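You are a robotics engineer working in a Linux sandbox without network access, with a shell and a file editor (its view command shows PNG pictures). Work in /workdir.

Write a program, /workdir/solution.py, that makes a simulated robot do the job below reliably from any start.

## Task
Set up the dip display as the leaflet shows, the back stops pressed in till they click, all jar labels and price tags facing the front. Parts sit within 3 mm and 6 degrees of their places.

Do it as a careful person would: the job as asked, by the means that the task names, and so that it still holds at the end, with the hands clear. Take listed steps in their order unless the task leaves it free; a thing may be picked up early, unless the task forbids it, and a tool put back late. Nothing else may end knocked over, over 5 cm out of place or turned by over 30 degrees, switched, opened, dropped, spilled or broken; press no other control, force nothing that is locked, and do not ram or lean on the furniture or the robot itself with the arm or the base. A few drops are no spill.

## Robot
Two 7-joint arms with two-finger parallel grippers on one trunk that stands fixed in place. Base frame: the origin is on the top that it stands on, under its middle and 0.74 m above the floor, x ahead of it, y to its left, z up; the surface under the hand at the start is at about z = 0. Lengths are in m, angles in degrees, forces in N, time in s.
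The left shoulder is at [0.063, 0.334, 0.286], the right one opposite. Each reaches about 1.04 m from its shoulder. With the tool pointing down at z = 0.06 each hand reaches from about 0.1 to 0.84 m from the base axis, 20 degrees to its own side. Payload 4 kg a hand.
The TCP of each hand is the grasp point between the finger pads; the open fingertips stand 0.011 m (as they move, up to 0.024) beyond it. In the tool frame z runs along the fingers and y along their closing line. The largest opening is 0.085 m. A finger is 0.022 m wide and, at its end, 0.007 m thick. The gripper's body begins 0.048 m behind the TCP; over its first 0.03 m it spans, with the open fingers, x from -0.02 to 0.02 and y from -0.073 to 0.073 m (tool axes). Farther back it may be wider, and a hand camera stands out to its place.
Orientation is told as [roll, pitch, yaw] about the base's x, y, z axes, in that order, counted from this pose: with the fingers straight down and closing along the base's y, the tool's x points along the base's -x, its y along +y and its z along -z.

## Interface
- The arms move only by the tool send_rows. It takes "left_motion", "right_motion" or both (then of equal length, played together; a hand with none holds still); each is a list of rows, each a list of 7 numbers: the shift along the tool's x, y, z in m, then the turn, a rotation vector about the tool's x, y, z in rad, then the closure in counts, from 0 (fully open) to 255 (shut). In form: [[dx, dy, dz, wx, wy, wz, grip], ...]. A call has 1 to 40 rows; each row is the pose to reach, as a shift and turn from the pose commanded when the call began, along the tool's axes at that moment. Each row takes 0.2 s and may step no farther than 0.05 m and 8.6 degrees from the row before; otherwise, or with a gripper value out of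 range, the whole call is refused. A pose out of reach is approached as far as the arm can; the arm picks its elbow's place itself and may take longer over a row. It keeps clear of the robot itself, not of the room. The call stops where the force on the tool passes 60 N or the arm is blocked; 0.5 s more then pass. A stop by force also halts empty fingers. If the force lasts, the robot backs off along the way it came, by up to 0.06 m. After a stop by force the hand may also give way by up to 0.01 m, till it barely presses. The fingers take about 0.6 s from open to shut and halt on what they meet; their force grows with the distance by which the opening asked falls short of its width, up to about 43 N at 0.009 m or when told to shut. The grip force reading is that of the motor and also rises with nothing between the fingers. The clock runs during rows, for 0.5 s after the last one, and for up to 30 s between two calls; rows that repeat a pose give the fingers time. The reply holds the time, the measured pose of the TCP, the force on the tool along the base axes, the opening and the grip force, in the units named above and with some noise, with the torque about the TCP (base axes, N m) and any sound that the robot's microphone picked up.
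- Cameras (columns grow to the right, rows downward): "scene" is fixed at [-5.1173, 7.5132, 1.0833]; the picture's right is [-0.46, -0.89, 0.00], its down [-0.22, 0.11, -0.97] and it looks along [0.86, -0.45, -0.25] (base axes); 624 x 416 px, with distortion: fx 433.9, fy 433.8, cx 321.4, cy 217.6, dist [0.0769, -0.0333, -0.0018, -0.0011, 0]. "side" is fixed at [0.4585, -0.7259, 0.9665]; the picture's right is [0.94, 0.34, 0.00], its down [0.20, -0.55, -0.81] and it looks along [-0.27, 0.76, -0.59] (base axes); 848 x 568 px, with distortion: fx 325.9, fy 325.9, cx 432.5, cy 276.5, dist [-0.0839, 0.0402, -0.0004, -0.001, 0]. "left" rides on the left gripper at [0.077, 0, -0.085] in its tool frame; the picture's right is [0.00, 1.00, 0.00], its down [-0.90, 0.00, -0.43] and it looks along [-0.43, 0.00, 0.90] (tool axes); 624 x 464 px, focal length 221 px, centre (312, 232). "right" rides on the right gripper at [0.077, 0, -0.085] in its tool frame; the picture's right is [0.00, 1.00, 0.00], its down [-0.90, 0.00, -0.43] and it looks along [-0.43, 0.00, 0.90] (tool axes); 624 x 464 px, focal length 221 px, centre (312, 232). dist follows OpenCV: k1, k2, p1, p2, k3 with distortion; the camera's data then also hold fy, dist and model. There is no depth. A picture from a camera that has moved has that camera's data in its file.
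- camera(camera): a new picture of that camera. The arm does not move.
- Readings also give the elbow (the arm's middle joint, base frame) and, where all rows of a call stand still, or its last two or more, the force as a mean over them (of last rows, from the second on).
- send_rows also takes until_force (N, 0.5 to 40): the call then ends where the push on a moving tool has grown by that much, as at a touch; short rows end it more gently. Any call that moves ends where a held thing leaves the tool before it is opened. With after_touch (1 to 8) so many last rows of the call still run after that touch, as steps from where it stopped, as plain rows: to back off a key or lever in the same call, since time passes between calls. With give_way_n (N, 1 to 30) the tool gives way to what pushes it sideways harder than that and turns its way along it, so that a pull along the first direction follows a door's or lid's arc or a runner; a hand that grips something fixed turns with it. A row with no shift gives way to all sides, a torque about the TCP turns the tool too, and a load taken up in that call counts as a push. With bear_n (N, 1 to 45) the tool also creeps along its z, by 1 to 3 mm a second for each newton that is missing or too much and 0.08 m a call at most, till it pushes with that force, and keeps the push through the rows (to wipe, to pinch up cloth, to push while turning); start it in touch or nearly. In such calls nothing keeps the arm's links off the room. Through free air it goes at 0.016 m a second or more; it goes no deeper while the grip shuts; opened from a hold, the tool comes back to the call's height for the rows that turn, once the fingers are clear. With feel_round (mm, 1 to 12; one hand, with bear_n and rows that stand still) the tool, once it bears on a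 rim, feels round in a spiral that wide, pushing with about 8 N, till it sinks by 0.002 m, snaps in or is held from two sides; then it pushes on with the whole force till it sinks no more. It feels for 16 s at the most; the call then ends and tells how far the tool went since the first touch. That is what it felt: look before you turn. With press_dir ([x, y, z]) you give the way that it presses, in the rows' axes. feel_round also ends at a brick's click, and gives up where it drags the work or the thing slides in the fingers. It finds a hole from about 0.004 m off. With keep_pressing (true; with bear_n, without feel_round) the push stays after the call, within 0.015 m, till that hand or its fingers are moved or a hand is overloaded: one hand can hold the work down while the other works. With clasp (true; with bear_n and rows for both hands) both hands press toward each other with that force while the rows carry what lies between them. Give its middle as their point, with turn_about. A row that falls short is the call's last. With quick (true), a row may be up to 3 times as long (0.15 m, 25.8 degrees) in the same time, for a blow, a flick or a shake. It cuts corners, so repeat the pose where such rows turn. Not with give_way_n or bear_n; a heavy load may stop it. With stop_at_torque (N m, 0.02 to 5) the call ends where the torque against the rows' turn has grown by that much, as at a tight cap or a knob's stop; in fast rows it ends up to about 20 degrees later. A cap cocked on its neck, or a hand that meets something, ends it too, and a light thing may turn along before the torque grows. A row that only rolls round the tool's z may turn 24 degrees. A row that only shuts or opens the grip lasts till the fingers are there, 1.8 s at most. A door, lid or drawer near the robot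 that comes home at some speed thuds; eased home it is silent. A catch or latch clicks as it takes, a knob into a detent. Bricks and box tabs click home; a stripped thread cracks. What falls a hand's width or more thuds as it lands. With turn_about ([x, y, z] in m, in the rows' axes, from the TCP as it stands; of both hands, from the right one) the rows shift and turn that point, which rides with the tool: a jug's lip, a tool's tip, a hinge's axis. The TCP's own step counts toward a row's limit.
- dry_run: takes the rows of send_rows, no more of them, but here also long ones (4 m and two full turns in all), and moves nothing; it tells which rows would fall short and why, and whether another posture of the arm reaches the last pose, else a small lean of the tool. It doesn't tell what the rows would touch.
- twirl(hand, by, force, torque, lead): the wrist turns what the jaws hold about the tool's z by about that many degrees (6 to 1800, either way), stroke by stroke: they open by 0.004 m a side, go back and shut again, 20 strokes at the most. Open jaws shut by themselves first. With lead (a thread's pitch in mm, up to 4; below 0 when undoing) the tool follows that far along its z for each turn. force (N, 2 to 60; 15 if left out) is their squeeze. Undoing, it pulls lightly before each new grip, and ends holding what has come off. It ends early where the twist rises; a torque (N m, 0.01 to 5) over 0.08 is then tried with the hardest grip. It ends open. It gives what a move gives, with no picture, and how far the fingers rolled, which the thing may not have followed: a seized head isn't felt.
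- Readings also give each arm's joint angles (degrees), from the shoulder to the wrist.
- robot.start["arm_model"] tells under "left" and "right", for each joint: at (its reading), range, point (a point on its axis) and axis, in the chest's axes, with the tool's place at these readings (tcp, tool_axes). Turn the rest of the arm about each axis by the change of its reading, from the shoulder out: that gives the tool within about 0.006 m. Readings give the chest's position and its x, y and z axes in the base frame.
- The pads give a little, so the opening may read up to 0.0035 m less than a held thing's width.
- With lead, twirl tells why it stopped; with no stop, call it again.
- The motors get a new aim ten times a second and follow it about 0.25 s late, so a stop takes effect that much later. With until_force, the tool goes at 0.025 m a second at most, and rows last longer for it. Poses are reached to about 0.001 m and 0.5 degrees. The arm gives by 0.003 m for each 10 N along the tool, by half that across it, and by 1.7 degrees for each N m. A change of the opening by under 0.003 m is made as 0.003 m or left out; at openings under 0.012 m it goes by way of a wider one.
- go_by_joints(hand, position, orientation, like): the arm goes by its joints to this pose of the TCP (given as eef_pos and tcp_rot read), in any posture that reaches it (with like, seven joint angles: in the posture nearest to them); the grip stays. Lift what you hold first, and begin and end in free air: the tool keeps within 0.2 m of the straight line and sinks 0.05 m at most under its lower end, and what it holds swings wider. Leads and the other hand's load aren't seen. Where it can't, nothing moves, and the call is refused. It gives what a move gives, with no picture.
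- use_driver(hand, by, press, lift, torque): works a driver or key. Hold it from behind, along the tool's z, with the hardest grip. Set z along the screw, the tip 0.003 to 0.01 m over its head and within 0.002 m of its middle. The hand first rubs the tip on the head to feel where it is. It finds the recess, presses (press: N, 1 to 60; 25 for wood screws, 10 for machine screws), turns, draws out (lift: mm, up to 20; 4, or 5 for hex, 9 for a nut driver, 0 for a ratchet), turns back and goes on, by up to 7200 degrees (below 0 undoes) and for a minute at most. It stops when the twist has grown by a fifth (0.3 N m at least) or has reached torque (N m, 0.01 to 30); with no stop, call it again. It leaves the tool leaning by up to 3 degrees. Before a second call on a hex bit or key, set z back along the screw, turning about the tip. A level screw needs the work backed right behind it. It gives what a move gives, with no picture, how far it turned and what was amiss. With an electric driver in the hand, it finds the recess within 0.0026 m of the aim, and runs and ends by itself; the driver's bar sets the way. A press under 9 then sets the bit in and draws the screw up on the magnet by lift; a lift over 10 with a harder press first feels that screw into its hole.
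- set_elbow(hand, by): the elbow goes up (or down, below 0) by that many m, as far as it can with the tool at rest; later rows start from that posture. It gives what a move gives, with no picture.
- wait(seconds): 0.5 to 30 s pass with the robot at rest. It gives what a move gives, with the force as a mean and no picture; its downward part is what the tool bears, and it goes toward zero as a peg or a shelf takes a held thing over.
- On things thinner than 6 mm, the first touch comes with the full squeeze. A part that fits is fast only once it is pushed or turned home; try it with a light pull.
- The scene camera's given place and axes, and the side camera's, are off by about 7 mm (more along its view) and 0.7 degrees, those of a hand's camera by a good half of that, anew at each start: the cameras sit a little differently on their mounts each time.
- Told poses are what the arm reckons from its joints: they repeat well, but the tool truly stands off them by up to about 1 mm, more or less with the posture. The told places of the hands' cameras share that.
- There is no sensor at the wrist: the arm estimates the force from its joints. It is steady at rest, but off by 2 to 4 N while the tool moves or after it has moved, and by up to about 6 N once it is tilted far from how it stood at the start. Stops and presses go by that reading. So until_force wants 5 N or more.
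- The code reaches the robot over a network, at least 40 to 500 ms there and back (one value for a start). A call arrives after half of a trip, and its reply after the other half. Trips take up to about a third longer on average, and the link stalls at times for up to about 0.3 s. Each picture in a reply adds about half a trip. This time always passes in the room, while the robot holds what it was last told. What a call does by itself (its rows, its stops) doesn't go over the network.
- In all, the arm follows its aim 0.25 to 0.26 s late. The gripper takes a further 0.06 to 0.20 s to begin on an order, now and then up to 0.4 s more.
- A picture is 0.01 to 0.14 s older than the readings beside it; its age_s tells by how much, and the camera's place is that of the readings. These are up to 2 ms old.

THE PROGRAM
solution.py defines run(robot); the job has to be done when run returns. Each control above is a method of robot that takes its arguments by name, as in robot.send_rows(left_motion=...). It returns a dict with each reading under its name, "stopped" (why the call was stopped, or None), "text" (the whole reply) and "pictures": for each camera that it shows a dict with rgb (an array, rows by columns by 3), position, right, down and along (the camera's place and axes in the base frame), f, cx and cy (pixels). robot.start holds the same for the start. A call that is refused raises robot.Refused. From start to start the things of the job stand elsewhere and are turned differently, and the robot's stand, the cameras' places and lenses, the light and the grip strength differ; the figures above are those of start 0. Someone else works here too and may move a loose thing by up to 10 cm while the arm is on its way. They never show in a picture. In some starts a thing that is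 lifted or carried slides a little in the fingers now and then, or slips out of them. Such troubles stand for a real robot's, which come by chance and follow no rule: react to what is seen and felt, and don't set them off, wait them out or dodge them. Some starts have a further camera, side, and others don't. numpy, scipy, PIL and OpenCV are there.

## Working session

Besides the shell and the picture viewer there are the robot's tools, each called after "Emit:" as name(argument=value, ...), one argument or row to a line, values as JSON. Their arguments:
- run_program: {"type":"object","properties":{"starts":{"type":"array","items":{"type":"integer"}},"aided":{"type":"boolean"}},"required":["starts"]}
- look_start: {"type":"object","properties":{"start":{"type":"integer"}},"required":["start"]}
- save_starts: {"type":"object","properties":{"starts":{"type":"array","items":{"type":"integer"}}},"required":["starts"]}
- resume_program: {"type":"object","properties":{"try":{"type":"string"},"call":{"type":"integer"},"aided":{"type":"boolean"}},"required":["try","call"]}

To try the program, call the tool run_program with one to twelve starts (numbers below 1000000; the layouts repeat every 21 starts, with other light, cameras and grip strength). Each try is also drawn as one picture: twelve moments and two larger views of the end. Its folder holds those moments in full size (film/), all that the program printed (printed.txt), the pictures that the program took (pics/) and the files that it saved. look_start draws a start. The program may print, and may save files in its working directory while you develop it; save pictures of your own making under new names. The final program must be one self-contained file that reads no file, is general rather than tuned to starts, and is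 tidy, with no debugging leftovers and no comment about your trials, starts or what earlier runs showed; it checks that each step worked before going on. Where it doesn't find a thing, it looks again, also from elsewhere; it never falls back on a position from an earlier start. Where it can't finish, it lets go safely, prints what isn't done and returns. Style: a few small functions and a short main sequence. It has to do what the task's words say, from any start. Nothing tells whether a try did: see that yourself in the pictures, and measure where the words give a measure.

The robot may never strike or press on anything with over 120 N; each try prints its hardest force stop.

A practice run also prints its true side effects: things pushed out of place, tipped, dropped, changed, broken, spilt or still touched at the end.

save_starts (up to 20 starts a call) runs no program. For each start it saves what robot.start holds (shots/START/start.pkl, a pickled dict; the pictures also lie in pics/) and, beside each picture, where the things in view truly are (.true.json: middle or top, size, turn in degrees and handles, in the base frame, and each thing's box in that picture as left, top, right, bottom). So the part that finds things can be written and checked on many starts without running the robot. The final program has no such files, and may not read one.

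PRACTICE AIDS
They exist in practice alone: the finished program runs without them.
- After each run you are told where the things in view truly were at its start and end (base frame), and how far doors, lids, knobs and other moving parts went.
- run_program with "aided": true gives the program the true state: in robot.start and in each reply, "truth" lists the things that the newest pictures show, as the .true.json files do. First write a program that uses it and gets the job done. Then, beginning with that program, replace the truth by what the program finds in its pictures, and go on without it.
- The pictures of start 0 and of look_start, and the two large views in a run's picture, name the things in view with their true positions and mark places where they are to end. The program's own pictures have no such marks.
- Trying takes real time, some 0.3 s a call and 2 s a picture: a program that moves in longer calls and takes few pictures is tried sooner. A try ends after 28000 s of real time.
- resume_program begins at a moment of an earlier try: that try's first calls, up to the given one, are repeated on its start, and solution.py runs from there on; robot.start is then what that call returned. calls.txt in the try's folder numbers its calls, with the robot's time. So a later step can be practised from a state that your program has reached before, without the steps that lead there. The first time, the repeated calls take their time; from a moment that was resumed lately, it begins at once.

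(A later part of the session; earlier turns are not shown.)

```bash
cd /workdir; cat src/c_see.py
```

```text
# ---------------------------------------------------------------- pictures

CELL = 0.004
LABEL = 80  # a jar's label reaches this many degrees to either side of its front
ROUND = np.array([heading(a) for a in range(360)])
TABLE = Body('table', pose())


def features(rgb):
    """Log colours in which hue counts for more than brightness."""
    logs = np.log(np.maximum(rgb, 0) + 20)
    return logs - 0.55 * logs.mean(-1, keepdims=True)


class View:
    """One picture of a hand's camera. `blockers` are the robot's parts as they stood then."""

    def __init__(self, picture, arm, blockers):
        axes = np.stack([picture['right'], picture['down'], picture['along']], 1)
        self.told = pose(picture['position'], Rotation.from_matrix(axes).as_matrix())
        self.arm, self.blockers = arm, blockers
        self.f, self.centre = picture['f'], np.array([picture['cx'], picture['cy']]) - 0.5
        self.rgb = cv2.GaussianBlur(picture['rgb'].astype(np.float32), (0, 0), 0.6)
        self.size = np.array(self.rgb.shape[1::-1])

    @property
    def pose(self):
        return self.told @ self.arm.mount

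    def pixels(self, points):
        local = apply(inv(self.pose), points)
        return local[..., :2] / np.maximum(local[..., 2:], 1e-4) * self.f + self.centre

    def rays(self, pixels):
        flat = (pixels - self.centre) / self.f
        return unit(np.c_[flat, np.ones(len(flat))] @ self.pose[:3, :3].T)

    def inside(self, pixels, rim=3):
        return ((pixels > rim) & (pixels < self.size - 1 - rim)).all(-1)

    def colours(self, pixels):
        """The white-balanced colours at a grid of pixels."""
        grid = pixels.astype(np.float32)
        return self.arm.gain * cv2.remap(self.rgb, grid[..., 0], grid[..., 1], cv2.INTER_CUBIC,
                                         borderMode=cv2.BORDER_REPLICATE)

    def unblocked(self):
        grid = np.stack(np.meshgrid(*(np.arange(n // 8) * 8 + 3.5 for n in self.size)), -1)
        free = Scene(self.blockers).cast(self.pose[:3, 3], self.rays(grid.reshape(-1, 2)))[1] < 0
        return cv2.erode(free.reshape(grid.shape[:2]).astype(np.uint8), np.ones((2, 2))) > 0

    def shows(self, pixels):
        """Which pixels lie in the picture and are not hidden by the robot."""
        cells = np.clip(pixels, 0, self.size - 1).astype(int) // 8
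        return self.inside(pixels) & self.unblocked[cells[..., 1], cells[..., 0]]


def grid_over(low, high, step):
    xs, ys = (np.arange(a, b + step / 2, step) for a, b in zip(low, high))
    return np.stack(np.meshgrid(xs, ys, [0.], indexing='ij'), -1)[:, :, 0]


def white_balance(arm, views):
    """Scale the camera's colours so that the bare table between the arms has its known tint."""
    pixels = [v.pixels(grid_over((0.1, -0.3), (0.4, 0.3), 0.01)) for v in views]
    seen = np.vstack([v.colours(p)[v.shows(p)] for v, p in zip(views, pixels)])
    logs = features(seen)
    crowd = (np.linalg.norm(logs[:, None] - logs[::10], axis=2) < 0.04).sum(1)
    arm.gain = arm.gain * TINTS['table'] / np.median(seen[np.linalg.norm(logs - logs[crowd.argmax()], axis=1) < 0.08], 0)


def layers(bodies, ground):
    """Bodies seen from straight above: the height, colour features and places of each patch of one colour."""
    scene = Scene(bodies)
    places = grid_over(scene.low.min(0)[:2] - 0.01, scene.high.max(0)[:2] + 0.01, 0.001).reshape(-1, 3)
    rays = unit(places - Z * 100)
    depth, _, tints = Scene(bodies + [ground]).cast(Z * 100, rays)
    keys = np.c_[((100 + depth * rays[:, 2]) / 0.005).round(), (tints / 25).round()]
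    out = []
    for key in np.unique(keys[np.isfinite(keys).all(1)], axis=0):
        own = (keys == key).all(1)
        if own.sum() > 80:
            out.append((key[0] * 0.005, features(tints[own].mean(0)), places[own]))
    return out


def search(views, bodies, low, high, yaws, ground=TABLE):
    """Slide and turn bodies over a region; the (match, pose) of the best places, the best first."""
    grid, patches, maps = grid_over(low, high, CELL), layers(bodies, ground), {}
    for height in {p[0] for p in patches}:
        maps[height] = np.zeros((*grid.shape[:2], 5), np.float32)
        for view in views:
            pixels, sight = view.pixels(grid + Z * height), view.pose[:3, 3] - grid
            logs, weight = features(view.colours(pixels)), view.shows(pixels) * unit(sight)[..., 2] ** 4
            maps[height] += weight[..., None] * np.dstack([logs, (logs ** 2).sum(-1), np.ones(grid.shape[:2])])
    reach = int(max(np.linalg.norm(p[2], axis=1).max() for p in patches) / CELL) + 1
    bins = (np.arange(-reach, reach + 2) - 0.5) * CELL
    shares = np.array([len(p[2]) ** 0.5 for p in patches])
    tints, matches = np.array([p[1] for p in patches]), []
    for yaw in yaws:
        kernels = [np.histogram2d(*apply(pose(turn=Z * yaw), p[2])[:, :2].T, (bins, bins))[0] / len(p[2]) for p in patches]
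        sums = np.array([share / shares.sum() * cv2.filter2D(maps[p[0]], -1, k, borderType=cv2.BORDER_CONSTANT)
                         for p, k, share in zip(patches, kernels, shares)])
        count = sums[..., 4].sum(0).clip(0.01)
        sums /= count[..., None]
        seen, wanted = sums[..., :3].sum(0), np.tensordot(sums[..., 4], tints, (0, 0))
        together = np.einsum('lxyc,lc->xy', sums[..., :3], tints) - (seen * wanted).sum(-1)
        spread = (sums[..., 3].sum(0) + np.tensordot(sums[..., 4], (tints ** 2).sum(1), (0, 0))
                  - (seen ** 2).sum(-1) - (wanted ** 2).sum(-1))
        trust = (count - 0.01) / (count + 0.04)
        matches.append(2 * together / (spread.clip(1e-3) + ((seen - wanted) ** 2).sum(-1)) * trust)
    best, turn = np.max(matches, 0), np.argmax(matches, 0)
    peaks = np.argwhere((best == maximum_filter(best, 11)) & (best > 0.1))
    return sorted(((best[i, j], pose(grid[i, j], Z * yaws[turn[i, j]])) for i, j in peaks), key=lambda p: -p[0])[:40]


class Edges:
    """The edges that some bodies should show in a view, and where the picture has them."""

    def __init__(self, view, bodies, others, reach):
        scene, eye = Scene(bodies + others + view.blockers), view.pose[:3, 3]
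        rows = []
        for i, (solid, body) in enumerate(zip(scene.solids, scene.owners)):
            if solid.crisp and body in bodies:
                planes = scene.planes[i][solid.faces]
                front = planes[..., :3] @ eye + planes[..., 3] > 0
                sharp = (planes[:, 0, :3] * planes[:, 1, :3]).sum(1) < 0.8
                keep = front.any(1) & (sharp | ~front.all(1))
                rows.append(np.c_[apply(body.pose, solid.points), solid.along @ body.pose[:3, :3].T,
                                  np.full(len(keep), i)][keep])
        rows = np.vstack(rows)
        rows = rows[view.inside(view.pixels(rows[:, :3]), 5)]
        sight = rows[:, :3] - eye
        rows = rows[scene.cast(eye, unit(sight), rows[:, 6].astype(int))[0] > np.linalg.norm(sight, axis=1) - MM]
        pixels = view.pixels(rows[:, :3])
        across = unit((view.pixels(rows[:, :3] + rows[:, 3:6] * 1e-4) - pixels) @ [[0, 1], [-1, 0]] + 1e-12)
        sides = [scene.cast(eye, view.rays(pixels + s * across))[2] for s in (-1, 1, -3.5, 3.5)]
        step = sides[1] - sides[0]
        keep = (np.linalg.norm(step, axis=1) > 35) & np.isfinite(sides[2] + sides[3]).all(1)
        self.view, self.points, self.across, self.expected = view, rows[keep, :3], across[keep], keep.sum()
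        self.found, self.strong = pixels[keep], np.zeros(self.expected, bool)
        if self.expected:
            self.trace(step[keep], reach)

    def trace(self, step, reach):
        """Look across each edge for the expected step in colour, the nearer the better."""
        offsets = np.arange(-reach - 1, reach + 1.01, 0.5)
        colours = self.view.colours(self.found[:, None] + offsets[:, None] * self.across[:, None])
        slope = colours[:, 2:] - colours[:, :-2]
        rise = (slope * unit(step)[:, None]).sum(-1)
        rise -= 0.5 * np.linalg.norm(slope - rise[..., None] * unit(step)[:, None], axis=-1)
        peaked = (rise[:, 1:-1] >= rise[:, :-2]) & (rise[:, 1:-1] >= rise[:, 2:])
        size = np.linalg.norm(step, axis=1)
        worth = peaked * np.minimum(rise[:, 1:-1], 0.4 * size[:, None]) * (1 - 0.5 * (offsets[2:-2] / reach) ** 2)
        k, i = worth.argmax(1) + 1, np.arange(len(step))
        before, top, after = rise[i, k - 1], rise[i, k], rise[i, k + 1]
        offset = offsets[k + 1] + 0.25 * (before - after) / np.minimum(before - 2 * top + after, -1e-6)
        self.strong = worth.max(1) > np.maximum(0.06 * size, 3)
        self.found = self.found + (self.strong * offset)[:, None] * self.across

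    def misses(self, change=np.eye(4)):
        return ((self.view.pixels(apply(change, self.points)) - self.found) * self.across).sum(1)[self.strong]


def match(views, bodies, others):
    """The share of the bodies' edges that the views show in their places, and how many there should be."""
    edges = [Edges(v, bodies, others, 2) for v in views]
    expected = sum(e.expected for e in edges)
    return sum((np.abs(e.misses()) < 1).sum() for e in edges) / max(expected, 1), expected


def clarity(view, bodies, others):
    """How much of some bodies a view shows, and how near."""
    return match([view], bodies, others)[1] / np.linalg.norm(view.pose[:3, 3] - bodies[0].pose[:3, 3]) ** 2


def colour_of(views, body, others):
    """Which of the lanes' colours the top of a jar or a tag has."""
    top, scene, hue = apply(body.pose, Z * body.solids[0].corners[:, 2].max()), Scene(others), np.zeros(3)
    for view in views:
        sight, pixel = top - view.pose[:3, 3], view.pixels(top[None, None])
        if view.shows(pixel) and scene.cast(view.pose[:3, 3], unit(sight)[None])[0] > np.linalg.norm(sight):
            hue += np.log(view.colours(pixel)[0, 0].clip(1)) / (sight @ sight)
    return max(LANES, key=lambda c: unit(np.log(TINTS[c]) - np.log(TINTS[c]).mean()) @ hue)


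def solve(misses, so_far, spread):
    """The change that makes the misses least, outliers aside, while the whole change keeps to its prior spread."""
    def residuals(x):
        miss = misses(x * spread)
        return np.r_[np.sign(miss) * np.sqrt(np.log1p(miss ** 2)), so_far / spread + x]

    return spread * least_squares(residuals, np.zeros(len(spread)), max_nfev=12, xtol=1e-3, ftol=1e-3).x


def spreads(shift, turn):
    """Six prior spreads from mm and degrees, each one number or three."""
    return np.r_[np.ones(3) * shift * MM, np.radians(np.ones(3) * turn)] + 1e-7


def fit(views, bodies, others, spread, reaches=(5, 3, 2), axes=None):
    """Move bodies as one till their edges lie on those of the views. `spread` counts along `axes`."""
    axes = pose(bodies[0].pose[:3, 3]) if axes is None else axes
    total = np.zeros(6)
    for reach in reaches:
        edges = [Edges(v, bodies, others, reach) for v in views]

        def change(six):
            return axes @ untwist(total + six) @ inv(untwist(total)) @ inv(axes)

        six = solve(lambda x: np.concatenate([e.misses(change(x)) for e in edges]) / (0.25 * reach), total, spread)
        for body in bodies:
            body.pose = change(six) @ body.pose
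        total += six
    return match(views, bodies, others)


def calibrate(arms, views, base, others):
    """Find how each camera sits on its hand, and the base's place with that, from views of the base."""
    spread = np.r_[spreads(4, 0.5), spreads(4, 0.5), spreads((5, 5, 0), (0, 0, 2))]
    for reach in (9, 6, 4, 3, 2, 2):
        edges = [Edges(v, [base], others, reach) for v in views]
        mounts, place = np.concatenate([twist(arm.mount) for arm in arms]), base.pose

        def misses(x):
            for arm, six in zip(arms, (mounts + x[:12]).reshape(2, 6)):
                arm.mount = untwist(six)
            base.pose = place @ untwist(x[12:])
            return np.concatenate([e.misses(base.pose @ inv(place)) for e in edges]) / (0.25 * reach)

        misses(solve(misses, np.r_[mounts, np.zeros(6)], spread))
    return min(match([v for v in views if v.arm is arm], [base], others)[0] for arm in arms)


def crispness(view, body, poses):
    """For each of many poses near a body's own: how clearly the view shows an outline there, of whatever colours."""
    scene, eye, rows = Scene([body]), view.pose[:3, 3], []
    for i, solid in enumerate(body.solids):
        front = scene.planes[i][solid.faces] @ np.r_[eye, 1] > 0
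        sight = apply(body.pose, solid.points) - eye
        alone = scene.cast(eye, unit(sight), np.full(len(sight), i))[0] > np.linalg.norm(sight, axis=1) + 0.003
        rows.append(np.stack([solid.points, solid.points + solid.along * 1e-4])[:, alone & (front[:, 0] != front[:, 1])])
    pixels, ahead = view.pixels(np.concatenate(rows, 1)[:, None] @ poses[:, :3, :3].transpose(0, 2, 1) + poses[:, None, :3, 3])
    along = unit(ahead - pixels + 1e-12)
    steps = [np.linalg.norm(np.log((view.colours(pixels + way).clip(0) + 20) / (view.colours(pixels - way).clip(0) + 20)), axis=-1)
             for way in (along @ [[0, 1], [-1, 0]], along)]
    excess = steps[0] - steps[1]
    return np.where(view.shows(pixels), excess / (np.abs(excess) + 0.06), 0.25).mean(1)


def hanging(view, arm):
    """The pose of a held part that may have slid and swung between the pads."""
    pad = arm.pose @ pose(Z * (tip(arm.gap) - 0.006))
    down = -pad[2, :3] * [1, 0, 1]
    best = np.array([15., 0, 0])
    for steps, counts in (((1.5, 1.5, 2), (13, 4, 25)), ((0.4, 0.4, 0.3), (4, 4, 6))):
        moves = best + list(itertools.product(*(np.arange(-n, n + 1) * s for s, n in zip(steps, counts))))
        poses = np.array([pad @ pose(turn=Y * swing) @ pose((down * slide + np.cross(Y, down) * aside) * MM)
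                          for slide, aside, swing in moves]) @ inv(pad) @ arm.held.pose
        k = (crispness(view, arm.held, poses) - np.abs(moves) @ [0.001, 0.004, 0.001]).argmax()
        best = moves[k]
    return poses[k]


def legibility(eye, jar):
    """Points on a jar's wall, by height and degree; how squarely an eye faces each, and how well it sees it."""
    normals = ROUND @ jar.pose[:3, :3].T
    points = apply(jar.pose, np.arange(18, 43, 3)[:, None, None] * MM * Z) + normals * 0.027
    far = np.linalg.norm(eye - points, axis=2)
    facing = ((eye - points) * normals).sum(-1) / far
    return points, facing, ((facing - 0.33) / 0.3).clip(0, 1) * (0.25 / far) ** 2


def label_profile(view, jar, others):
    """For each degree round a jar: how pale a view shows it and how sharply that changes, each with its weight."""
    eye = view.pose[:3, 3]
    points, facing, weight = legibility(eye, jar)
    free = Scene(others).cast(eye, unit(points - eye).reshape(-1, 3))[0].reshape(facing.shape)
    free = (free > np.linalg.norm(points - eye, axis=2)) & view.shows(view.pixels(points))
    weight *= cv2.erode(np.tile(free, 3).astype(np.uint8), np.ones((3, 9)))[:, 360:720]
    blue = np.log(view.colours(view.pixels(points))[..., 2].clip(0) + 20) + facing  # glass is paler at a slant
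    pale = np.sort(blue * (weight > 0), 0)[-2]
    weight = weight.mean(0) * ((weight > 0).sum(0) > 4)
    step = sum(np.roll(pale, -k) - np.roll(pale, k) for k in (3, 4)) / 2
    both = np.minimum(np.roll(weight, 4), np.roll(weight, -4))
    return np.array([((pale - 5.3) / 0.3).clip(-1, 1) * weight, weight, step * both, both])


def read_label(jar):
    """Turn a jar's pose to its label as seen so far; the odds of each turn, in degrees, that may remain."""
    pale, weight, step, both = jar.label
    covered = np.abs((np.arange(360) - np.arange(360)[:, None]) % 360 - 180) < LABEL
    score = 0.4 * covered @ (pale / (weight + 0.3))
    for side in (-1, 1):
        score += 25 * np.roll((np.minimum(-side * step, 0.9 * both) - 0.25 * both) / (both + 0.15), 180 - side * LABEL)
    turn = score.argmax()
    jar.pose, jar.label = jar.pose @ pose(turn=Z * turn), np.roll(jar.label, -turn, 1)
    odds = np.roll(np.exp(score - score.max()), -turn)
    return odds / odds.sum()
```

```bash
cd /workdir; cat src/d_plan.py src/e_room.py
```

```text
# ---------------------------------------------------------------- grasps

# Ways to pinch each kind: closing axis, width, points between the pads, their distance from the fingertips, cost.
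PINCHES = dict(
    divider=[(Y, 4, [(0, 0, 32)], 10, 0), (Y, 4, [(x, 0, 34) for x in (-30, 30)], 10, 1),
             (Y, 4, [(x, 0, 34) for x in (-55, 55)], 10, 2.5), (Z, 40, [(x, 0, 32) for x in (-28, 0, 28)], 1, 2)],
    fence=[(X, 4, [(0, 0, 26)], 9, 0), (X, 4, [(0, y, 28) for y in (0, -68, 68)], 8, 2.5),
           (Z, 34, [(0, y, 17) for y in (-45, 0, 45)], 1, 2)],
    stop=[(Y, 12, [(1, 0, 36)], 10, 0), (Y, 12, [(4, 0, 32), (2, 0, 42), (7, 0, 34)], 8, 1),
          (Y, 44, [(-14.5, 0, 45), (-14.5, 0, 57)], 0.5, 4), (X, 3, [(-14.5, y, 52) for y in (-20, 20)], 8, 3),
          (X, 3, [(-14.5, y, 57) for y in (-22, 22)], 5, 4)],
    press=[(Y, 0, [(2, 0, 54)], 0, 0), (X, 0, [(-2, 0, 54)], 0, 0)],
    tag=[(X, 9, [(0, 0, 36)], 6, 0), (X, 9, [(0, y, 36) for y in (-12, 12)], 6, 0.7),
         (X, 9, [(0, y, 36) for y in (-22, 22)], 6, 1.5), (Y, 56, [(0, 0, 32), (0, 0, 34), (1.5, 0, 34)], 2, 1.5),
         (Y, 56, [(x, 0, 37) for x in (0, 1.5)], 2, 4), (Y, 56, [(0, 0, 24)], 0.5, 3),
         (Z, 42, [(0, y, 21) for y in (-14, 0, 14)], 3, 3)],
    flag=[(X, 4, [(0, 0, 130)], 10, 0), (X, 4, [(0, y, 135) for y in (-25, 25)], 10, 2),
          (Y, 12, [(0, 0, z) for z in (50, 75)], 1, 3)],
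    jar=[(heading(a), w, [(0, 0, z)], depth, cost) for a in range(0, 180, 15)
         for w, z, depth, cost in ((46, 67, 6.5, 0), (54, 35, 10, 3))])
TWO_FACED = ('divider', 'fence', 'flag')
BACK = 0.045


class Grasp:
    """A tool pose in a part's frame, with the width between the fingers."""

    def __init__(self, where, width, cost):
        self.pose, self.width, self.cost = where, width, cost
        self.opening = width + (0.005 if width > 0.055 else 0.010 if width > 0.005 else 0.012)

    def hand(self, opened=True):
        return bare_hand(round((self.opening if opened else self.width) / MM))


@functools.cache
def grasps(kind):
    out = []
    for closing, width, points, depth, cost in PINCHES[kind]:
        for point, lean, side in itertools.product(points, range(2, 360, 5) if kind == 'tag' else range(0, 360, 10), (-1, 1)):
            along = apply(pose(turn=closing * lean), X if closing[2] else -Z)
            place = np.array(point) * MM + along * (depth * MM - tip(width * MM))
            out.append(Grasp(frame(place, along, side * closing), width * MM, cost))
    return out


def backed(tool, by=BACK):
    return shifted(tool, -by * tool[:3, 2])


@functools.lru_cache(50000)
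def effort(arm, grasp, part):
    """The cost of a grasp on a part, as far as the arm goes."""
    tool = part.pose @ grasp.pose
    lean = angle(tool[:3, 2], -Z)
    return np.inf if lean > 70 else (lean / 25) ** 2 + 2 * arm.strain(tool)


@functools.lru_cache(50000)
def tightness(arm, grasp, part, scene):
    """The cost of the narrowest gap while the hand comes to a part or leaves it; inf if it can't."""
    tool = part.pose @ grasp.pose
    high = shifted(tool, Z * 0.09 - (0.03 * tool[:3, 2] * [1, 1, 0] if part.kind == 'tag' else 0))
    hovers = backed(tool), shifted(tool, Z * 0.03), high
    if max(map(arm.strain, hovers)) == np.inf or not arm.links_clear(tool, scene):
        return np.inf
    opened = [backed(tool, by) for by in (0, 0.015, 0.03, BACK)] + [shifted(hovers[0], Z * 0.04)]
    itself = Scene([part])
    ways = ([(scene, grasp.hand(), p) for p in opened] + [(scene, grasp.hand(False), p) for p in hovers[1:]]
            + [(itself, grasp.hand(), p) for p in opened[:2]])
    least = 0.005
    for others, hand, place in ways:
        gap = others.clearance(hand, place, least)
        least = least if others is itself and gap > MM else gap
        if least < 0:
            return np.inf
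    return 2 * (1 - least / 0.005) ** 2 + 10 * max(0, 1 - least / 0.0015)


def best_grasp(room, scene, start, end, limit):
    """The best (cost, arm, grasp) for a part that stands as at `start` and then as at `end`, if under a limit."""
    rough = [(g.cost + arm.idle + effort(arm, g, start) + effort(arm, g, end), arm, g) for arm in room.arms
             for g in grasps(start.kind) if (arm, g) not in room.banned]
    best = limit, None, None
    for cost, arm, grasp in sorted(rough, key=lambda option: option[0]):
        for part in (end, start):
            cost += tightness(arm, grasp, part, scene) if cost < best[0] else 0
        best = (cost, arm, grasp) if cost < best[0] else best
    return best if best[1] else (np.inf, None, None)


def releases(part, seat):
    """The (cost, part as it is let go) for a seat. A tag may be tipped forward, for room, and drop home."""
    if part.kind != 'tag':
        return [(0, part.at(seat @ pose(turn=Z * turn))) for turn in ((0, 180) if part.kind in TWO_FACED else (0,))]
    mouth = pose(Z * 0.011)
    return [(0.4 * k, part.at(seat @ mouth @ pose(turn=-Y * tipped) @ inv(mouth) @ pose(Z * short)))
            for k, (tipped, short) in enumerate(((0, 0), (0, 0.005), (3, 0.003), (0, 0.007), (6, 0.005)))]


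def stands(part, room):
    """The (cost, pose) of places where a part can be left for a new grip: free seats, or the bare table."""
    seats = [room.one(holder).pose @ place for holder in SEATS for kind, _, place in SEATS[holder]
             if kind == part.kind and kind != 'jar']
    free = [(3, seat) for seat in seats if all(apart(seat, b.pose)[0] > 0.02 for b in room.things if b.kind == part.kind)]
    scene = room.scene(part, TABLE)
    spots = [np.array([x, y, 0]) for x in np.arange(0.16, 0.46, 0.04) for y in np.arange(-0.28, 0.29, 0.04)]
    room_round = [scene.distance(np.array([spot + Z * z for z in (0.005, 0.06)]), 0.11) for spot in spots]
    best = []
    for k in np.argsort([abs(spot[1]) / 10 - space for spot, space in zip(spots, room_round)]):
        if room_round[k] > 0.05 and all(np.linalg.norm(spots[k] - other) > 0.1 for other in best):
            best.append(spots[k])
    yaws = dict(tag=(0, -60, 60), jar=(0, 120, -120)).get(part.kind, ())
    return free + [(6 if part.kind == 'tag' else 3, pose(spot, Z * yaw)) for spot in best[:3] for yaw in yaws]


Move = collections.namedtuple('Move', 'cost part arm grasp end seat', defaults=[None] * 5)


def next_move(room, part, goal):
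    """The best move toward a goal: there at once, or to a stand on the way. `end` is where the part is let go."""
    def hop(start, seat, ends, limit):
        move = Move(np.inf)
        for extra, end in ends:
            cost, arm, grasp = best_grasp(room, scene, start, end, min(limit, move.cost) - extra)
            move = Move(cost + extra, part, arm, grasp, end.pose, seat) if arm else move
        return move

    scene, here, there = room.scene(part), part.at(part.pose), releases(part, goal)
    best = hop(here, goal, there, np.inf)
    for extra, stand in stands(part, room) if best.cost > 9 else ():
        first = hop(here, stand, releases(part, stand) if stand[2, 3] else [(0, part.at(stand))], best.cost - extra)
        if first.arm:
            second = hop(part.at(stand), goal, there, best.cost - extra - first.cost)
            best = first._replace(cost=first.cost + extra + second.cost) if second.arm else best
    return best


def viewpoint(arm, target, far, scene, dislike):
    """The best (cost, arm, tool pose) for seeing a point from about this far; `dislike` rates a camera pose."""
    options = []
    leans = [Z * 0] + [heading(a) * 25 for a in range(0, 360, 90)]
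    for yaw, lean, slant, more in itertools.product(range(0, 360, 20), leans, (0, 20, 45), (0, 0.04, 0.08)):
        turn = pose(turn=lean) @ pose(turn=Z * yaw) @ pose(turn=DOWN)
        tool = shifted(turn, target - apply(turn, LENS[:3, 3] + (far + more) * apply(pose(turn=-Y * slant), Z)))
        if (strain := arm.strain(tool)) < np.inf:
            options.append((2 * strain + dislike(tool @ LENS) + 15 * more + apart(arm.pose, tool)[1] / 120, tool))
    hand = bare_hand(round(WIDEST / MM))
    for cost, tool in sorted(options, key=lambda option: option[0]):
        eye = apply(tool, LENS[:3, 3])
        if (scene.clearance(hand, tool) > 0.018 and arm.links_clear(tool, scene)
                and scene.distance(np.linspace(eye, target, 12)[:6], 0.01) > 0):
            return cost, arm, tool
    return np.inf, arm, None


# ---------------------------------------------------------------- the room

TOP = (0, -0.8), (0.56, 0.8)
YAWS = range(-48, 49, 6)


def from_above(target):
    """Rates a camera pose by how far it is from straight above a point."""
    return lambda camera: angle(camera[:3, 3] - target, Z) / 20


class Room:
    """The robot and what it knows of the things round it."""

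    def __init__(self, robot):
        self.robot, self.arms = robot, [Arm(robot, name) for name in ('left', 'right')]
        self.frame = [Body('trunk', pose())] + [Body('column', pose(arm.shoulder)) for arm in self.arms]
        self.things = [TABLE, Body('backdrop', pose(X * 0.24)), Body('unknown', pose())]
        self.banned = set()

    def one(self, kind):
        return next(b for b in self.things if b.kind == kind)

    def others(self, bodies):
        return [b for b in self.things if b not in bodies]

    def group(self, body):
        """A body's holder with all that stands in it."""
        holder = body.holder or body
        return [holder] + [b for b in self.things if b.holder is holder]

    def scene(self, *without):
        return Scene(self.others(without) + self.frame)

    def other(self, arm):
        return self.arms[1 - self.arms.index(arm)]

    def obstacles(self, arm):
        """What a hand keeps clear of on its way. Loose jars may stand anywhere on the table."""
        other = self.other(arm)
        return self.others([arm.held]) + [Body('jar height', pose())] + (other.bodies() if other.held else [])

    def go(self, arm, tool):
        """Bring a hand to a pose, with the other hand out of the way unless that holds something."""
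        other = self.other(arm)
        for mover, goal in [(other, other.rest)] * (not other.idle and not other.held) + [(arm, tool)]:
            mover.travel(goal, Scene(self.obstacles(mover)), Scene(self.frame + self.other(mover).bodies()))

    def look(self, arm):
        picture = self.robot.camera(camera=arm.name)['pictures'][arm.name]
        return View(picture, arm, self.frame + arm.bodies()[:1] + self.other(arm).bodies())

    def peek(self, target, far, dislike, arms=None):
        """Take a picture of a point from a good place."""
        options = [viewpoint(arm, target, far, Scene(self.obstacles(arm) + self.frame), dislike)
                   for arm in arms or self.arms]
        _, arm, tool = min(options, key=lambda o: o[0] + o[1].idle)
        if tool is None:
            raise Trouble('found no place to look from')
        self.go(arm, tool)
        arm.fingers(WIDEST)
        return self.look(arm)

    def study(self, part, sides, arms=None):
        """Take a picture of a whole part from a slant, from one of some sides."""
        corners = apply(part.pose, part.solids[0].corners)
        middle, others = corners.mean(0), self.scene(part)
        upper = corners[corners[:, 2] > middle[2]]

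        def dislike(camera):
            eye, local = camera[:3, 3], apply(inv(camera), corners)
            behind_fingers = (np.abs(local[:, :2] / local[:, 2:] + [0, 0.45]) > [1.3, 0.53]).any(1)
            behind_things = others.cast(eye, unit(upper - eye))[0] < np.linalg.norm(upper - eye, axis=1)
            return min(angle(eye - middle, side + 0.7 * Z) for side in sides) / 8 + 10 * (behind_fingers.mean() + behind_things.mean())

        return self.peek(middle, 0.24, dislike, arms)

    def sweep(self, radius, bearings):
        """Pictures of the whole top from high above."""
        views = []
        for arm, bearing in itertools.product(self.arms, bearings):
            self.go(arm, arm.unchart([bearing * np.sign(arm.shoulder[1]), radius, 0.38, 0, 0, 0]))
            views.append(self.look(arm))
        return views

    def locate(self, views, bodies, yaws, region=TOP, most=3):
        """The (match, bodies) for the best free place at which the views show bodies given about their origin."""
        known = [b for b in self.things if b.kind != 'unknown']
        taken, found = Scene(known + self.frame), []
        middles = np.array([apply(b.pose, b.solids[0].corners.mean(0)) for b in bodies])
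        for _, where in search(views, bodies, *region, yaws):
            trial = [b.at(where @ b.pose) for b in bodies]
            if (len(found) < 4 and taken.distance(apply(where, middles), 0.01) > 0.005
                    and (not trial[0].colour or trial[0].colour == colour_of(views, trial[0], known))):
                best = sorted(views, key=lambda v: -clarity(v, trial, known))[:most]
                share, count = fit(best, trial, known, spreads((8, 8, 0), (0, 0, 4)), (7, 4, 2, 2))
                found.append((share * count / (count + 20), trial))
                if found[-1][0] > 0.6:
                    break
        return max(found, key=lambda f: f[0], default=(0, None))

    def discover(self, views, bodies, yaws, most=3):
        """Add bodies to the things where the views show them; look from elsewhere if they don't."""
        for radius in (0.22, 0.4, None):
            share, found = self.locate(views, bodies, yaws, most=most)
            if share > 0.4:
                for part in found[1:]:
                    part.holder = found[0]
                self.things += found
                return found[0]
            if radius:
                views += self.sweep(radius, (-50, -10, 30, 70))
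        raise Trouble(f'cannot find the {bodies[0]}')

    def survey(self):
        """Find the base, calibrate the hand cameras on it, then find all the parts."""
        self.go(self.arms[0], self.arms[0].rest)
        views = self.sweep(0.3, (65, 15, -35))
        for arm in self.arms:
            white_balance(arm, [v for v in views if v.arm is arm])
        base = self.discover(views, [Body('base', pose())], YAWS, most=1)
        self.one('backdrop').pose = base.pose
        for arm in self.arms[::-1]:
            own = []
            for _ in range(4):
                own.append(self.peek(base.pose[:3, 3], 0.28, lambda camera: from_above(base.pose[:3, 3])(camera)
                                     - min((apart(camera, v.pose)[1] for v in own), default=0) / 15, [arm]))
            views += own
        if calibrate(self.arms, views, base, [TABLE]) < 0.5:
            raise Trouble('the cameras do not make out the base')
        self.one('backdrop').pose = base.pose
        for holder in ('rack', 'board'):
            self.discover(views, [Body(holder, pose())] + [Body(k, p, c) for k, c, p in SEATS[holder]], YAWS)
        for colour in list(LANES) * 2:
            self.discover(views, [Body('jar', pose(), colour)], [0])
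        self.things.remove(self.one('unknown'))

    def review(self, view):
        """Check that the loose jars near a view still stand where they did, and note what it shows of their labels."""
        for jar in self.things:
            if jar.kind == 'jar' and not jar.holder and apart(view.pose, jar.pose)[0] < 0.36:
                trial, others = jar.at(jar.pose), self.others([jar])
                share, count = fit([view], [trial], others, spreads((3, 3, 0), 0), (7, 4, 2))
                if count > 25 and (share < 0.3 or apart(trial.pose, jar.pose)[0] > 0.006):
                    raise Lost(jar, 'has been moved')
                if count > 25 and share > 0.55:
                    jar.label += label_profile(view, trial, others)

    def refind(self, part):
        """Look for a part round the place where it was last, then everywhere."""
        self.things.remove(part)
        spot = part.pose[:3, 3] * [1, 1, 0]
        self.discover([self.peek(spot, 0.32, from_above(spot))], [part.at(pose())], [0])
```

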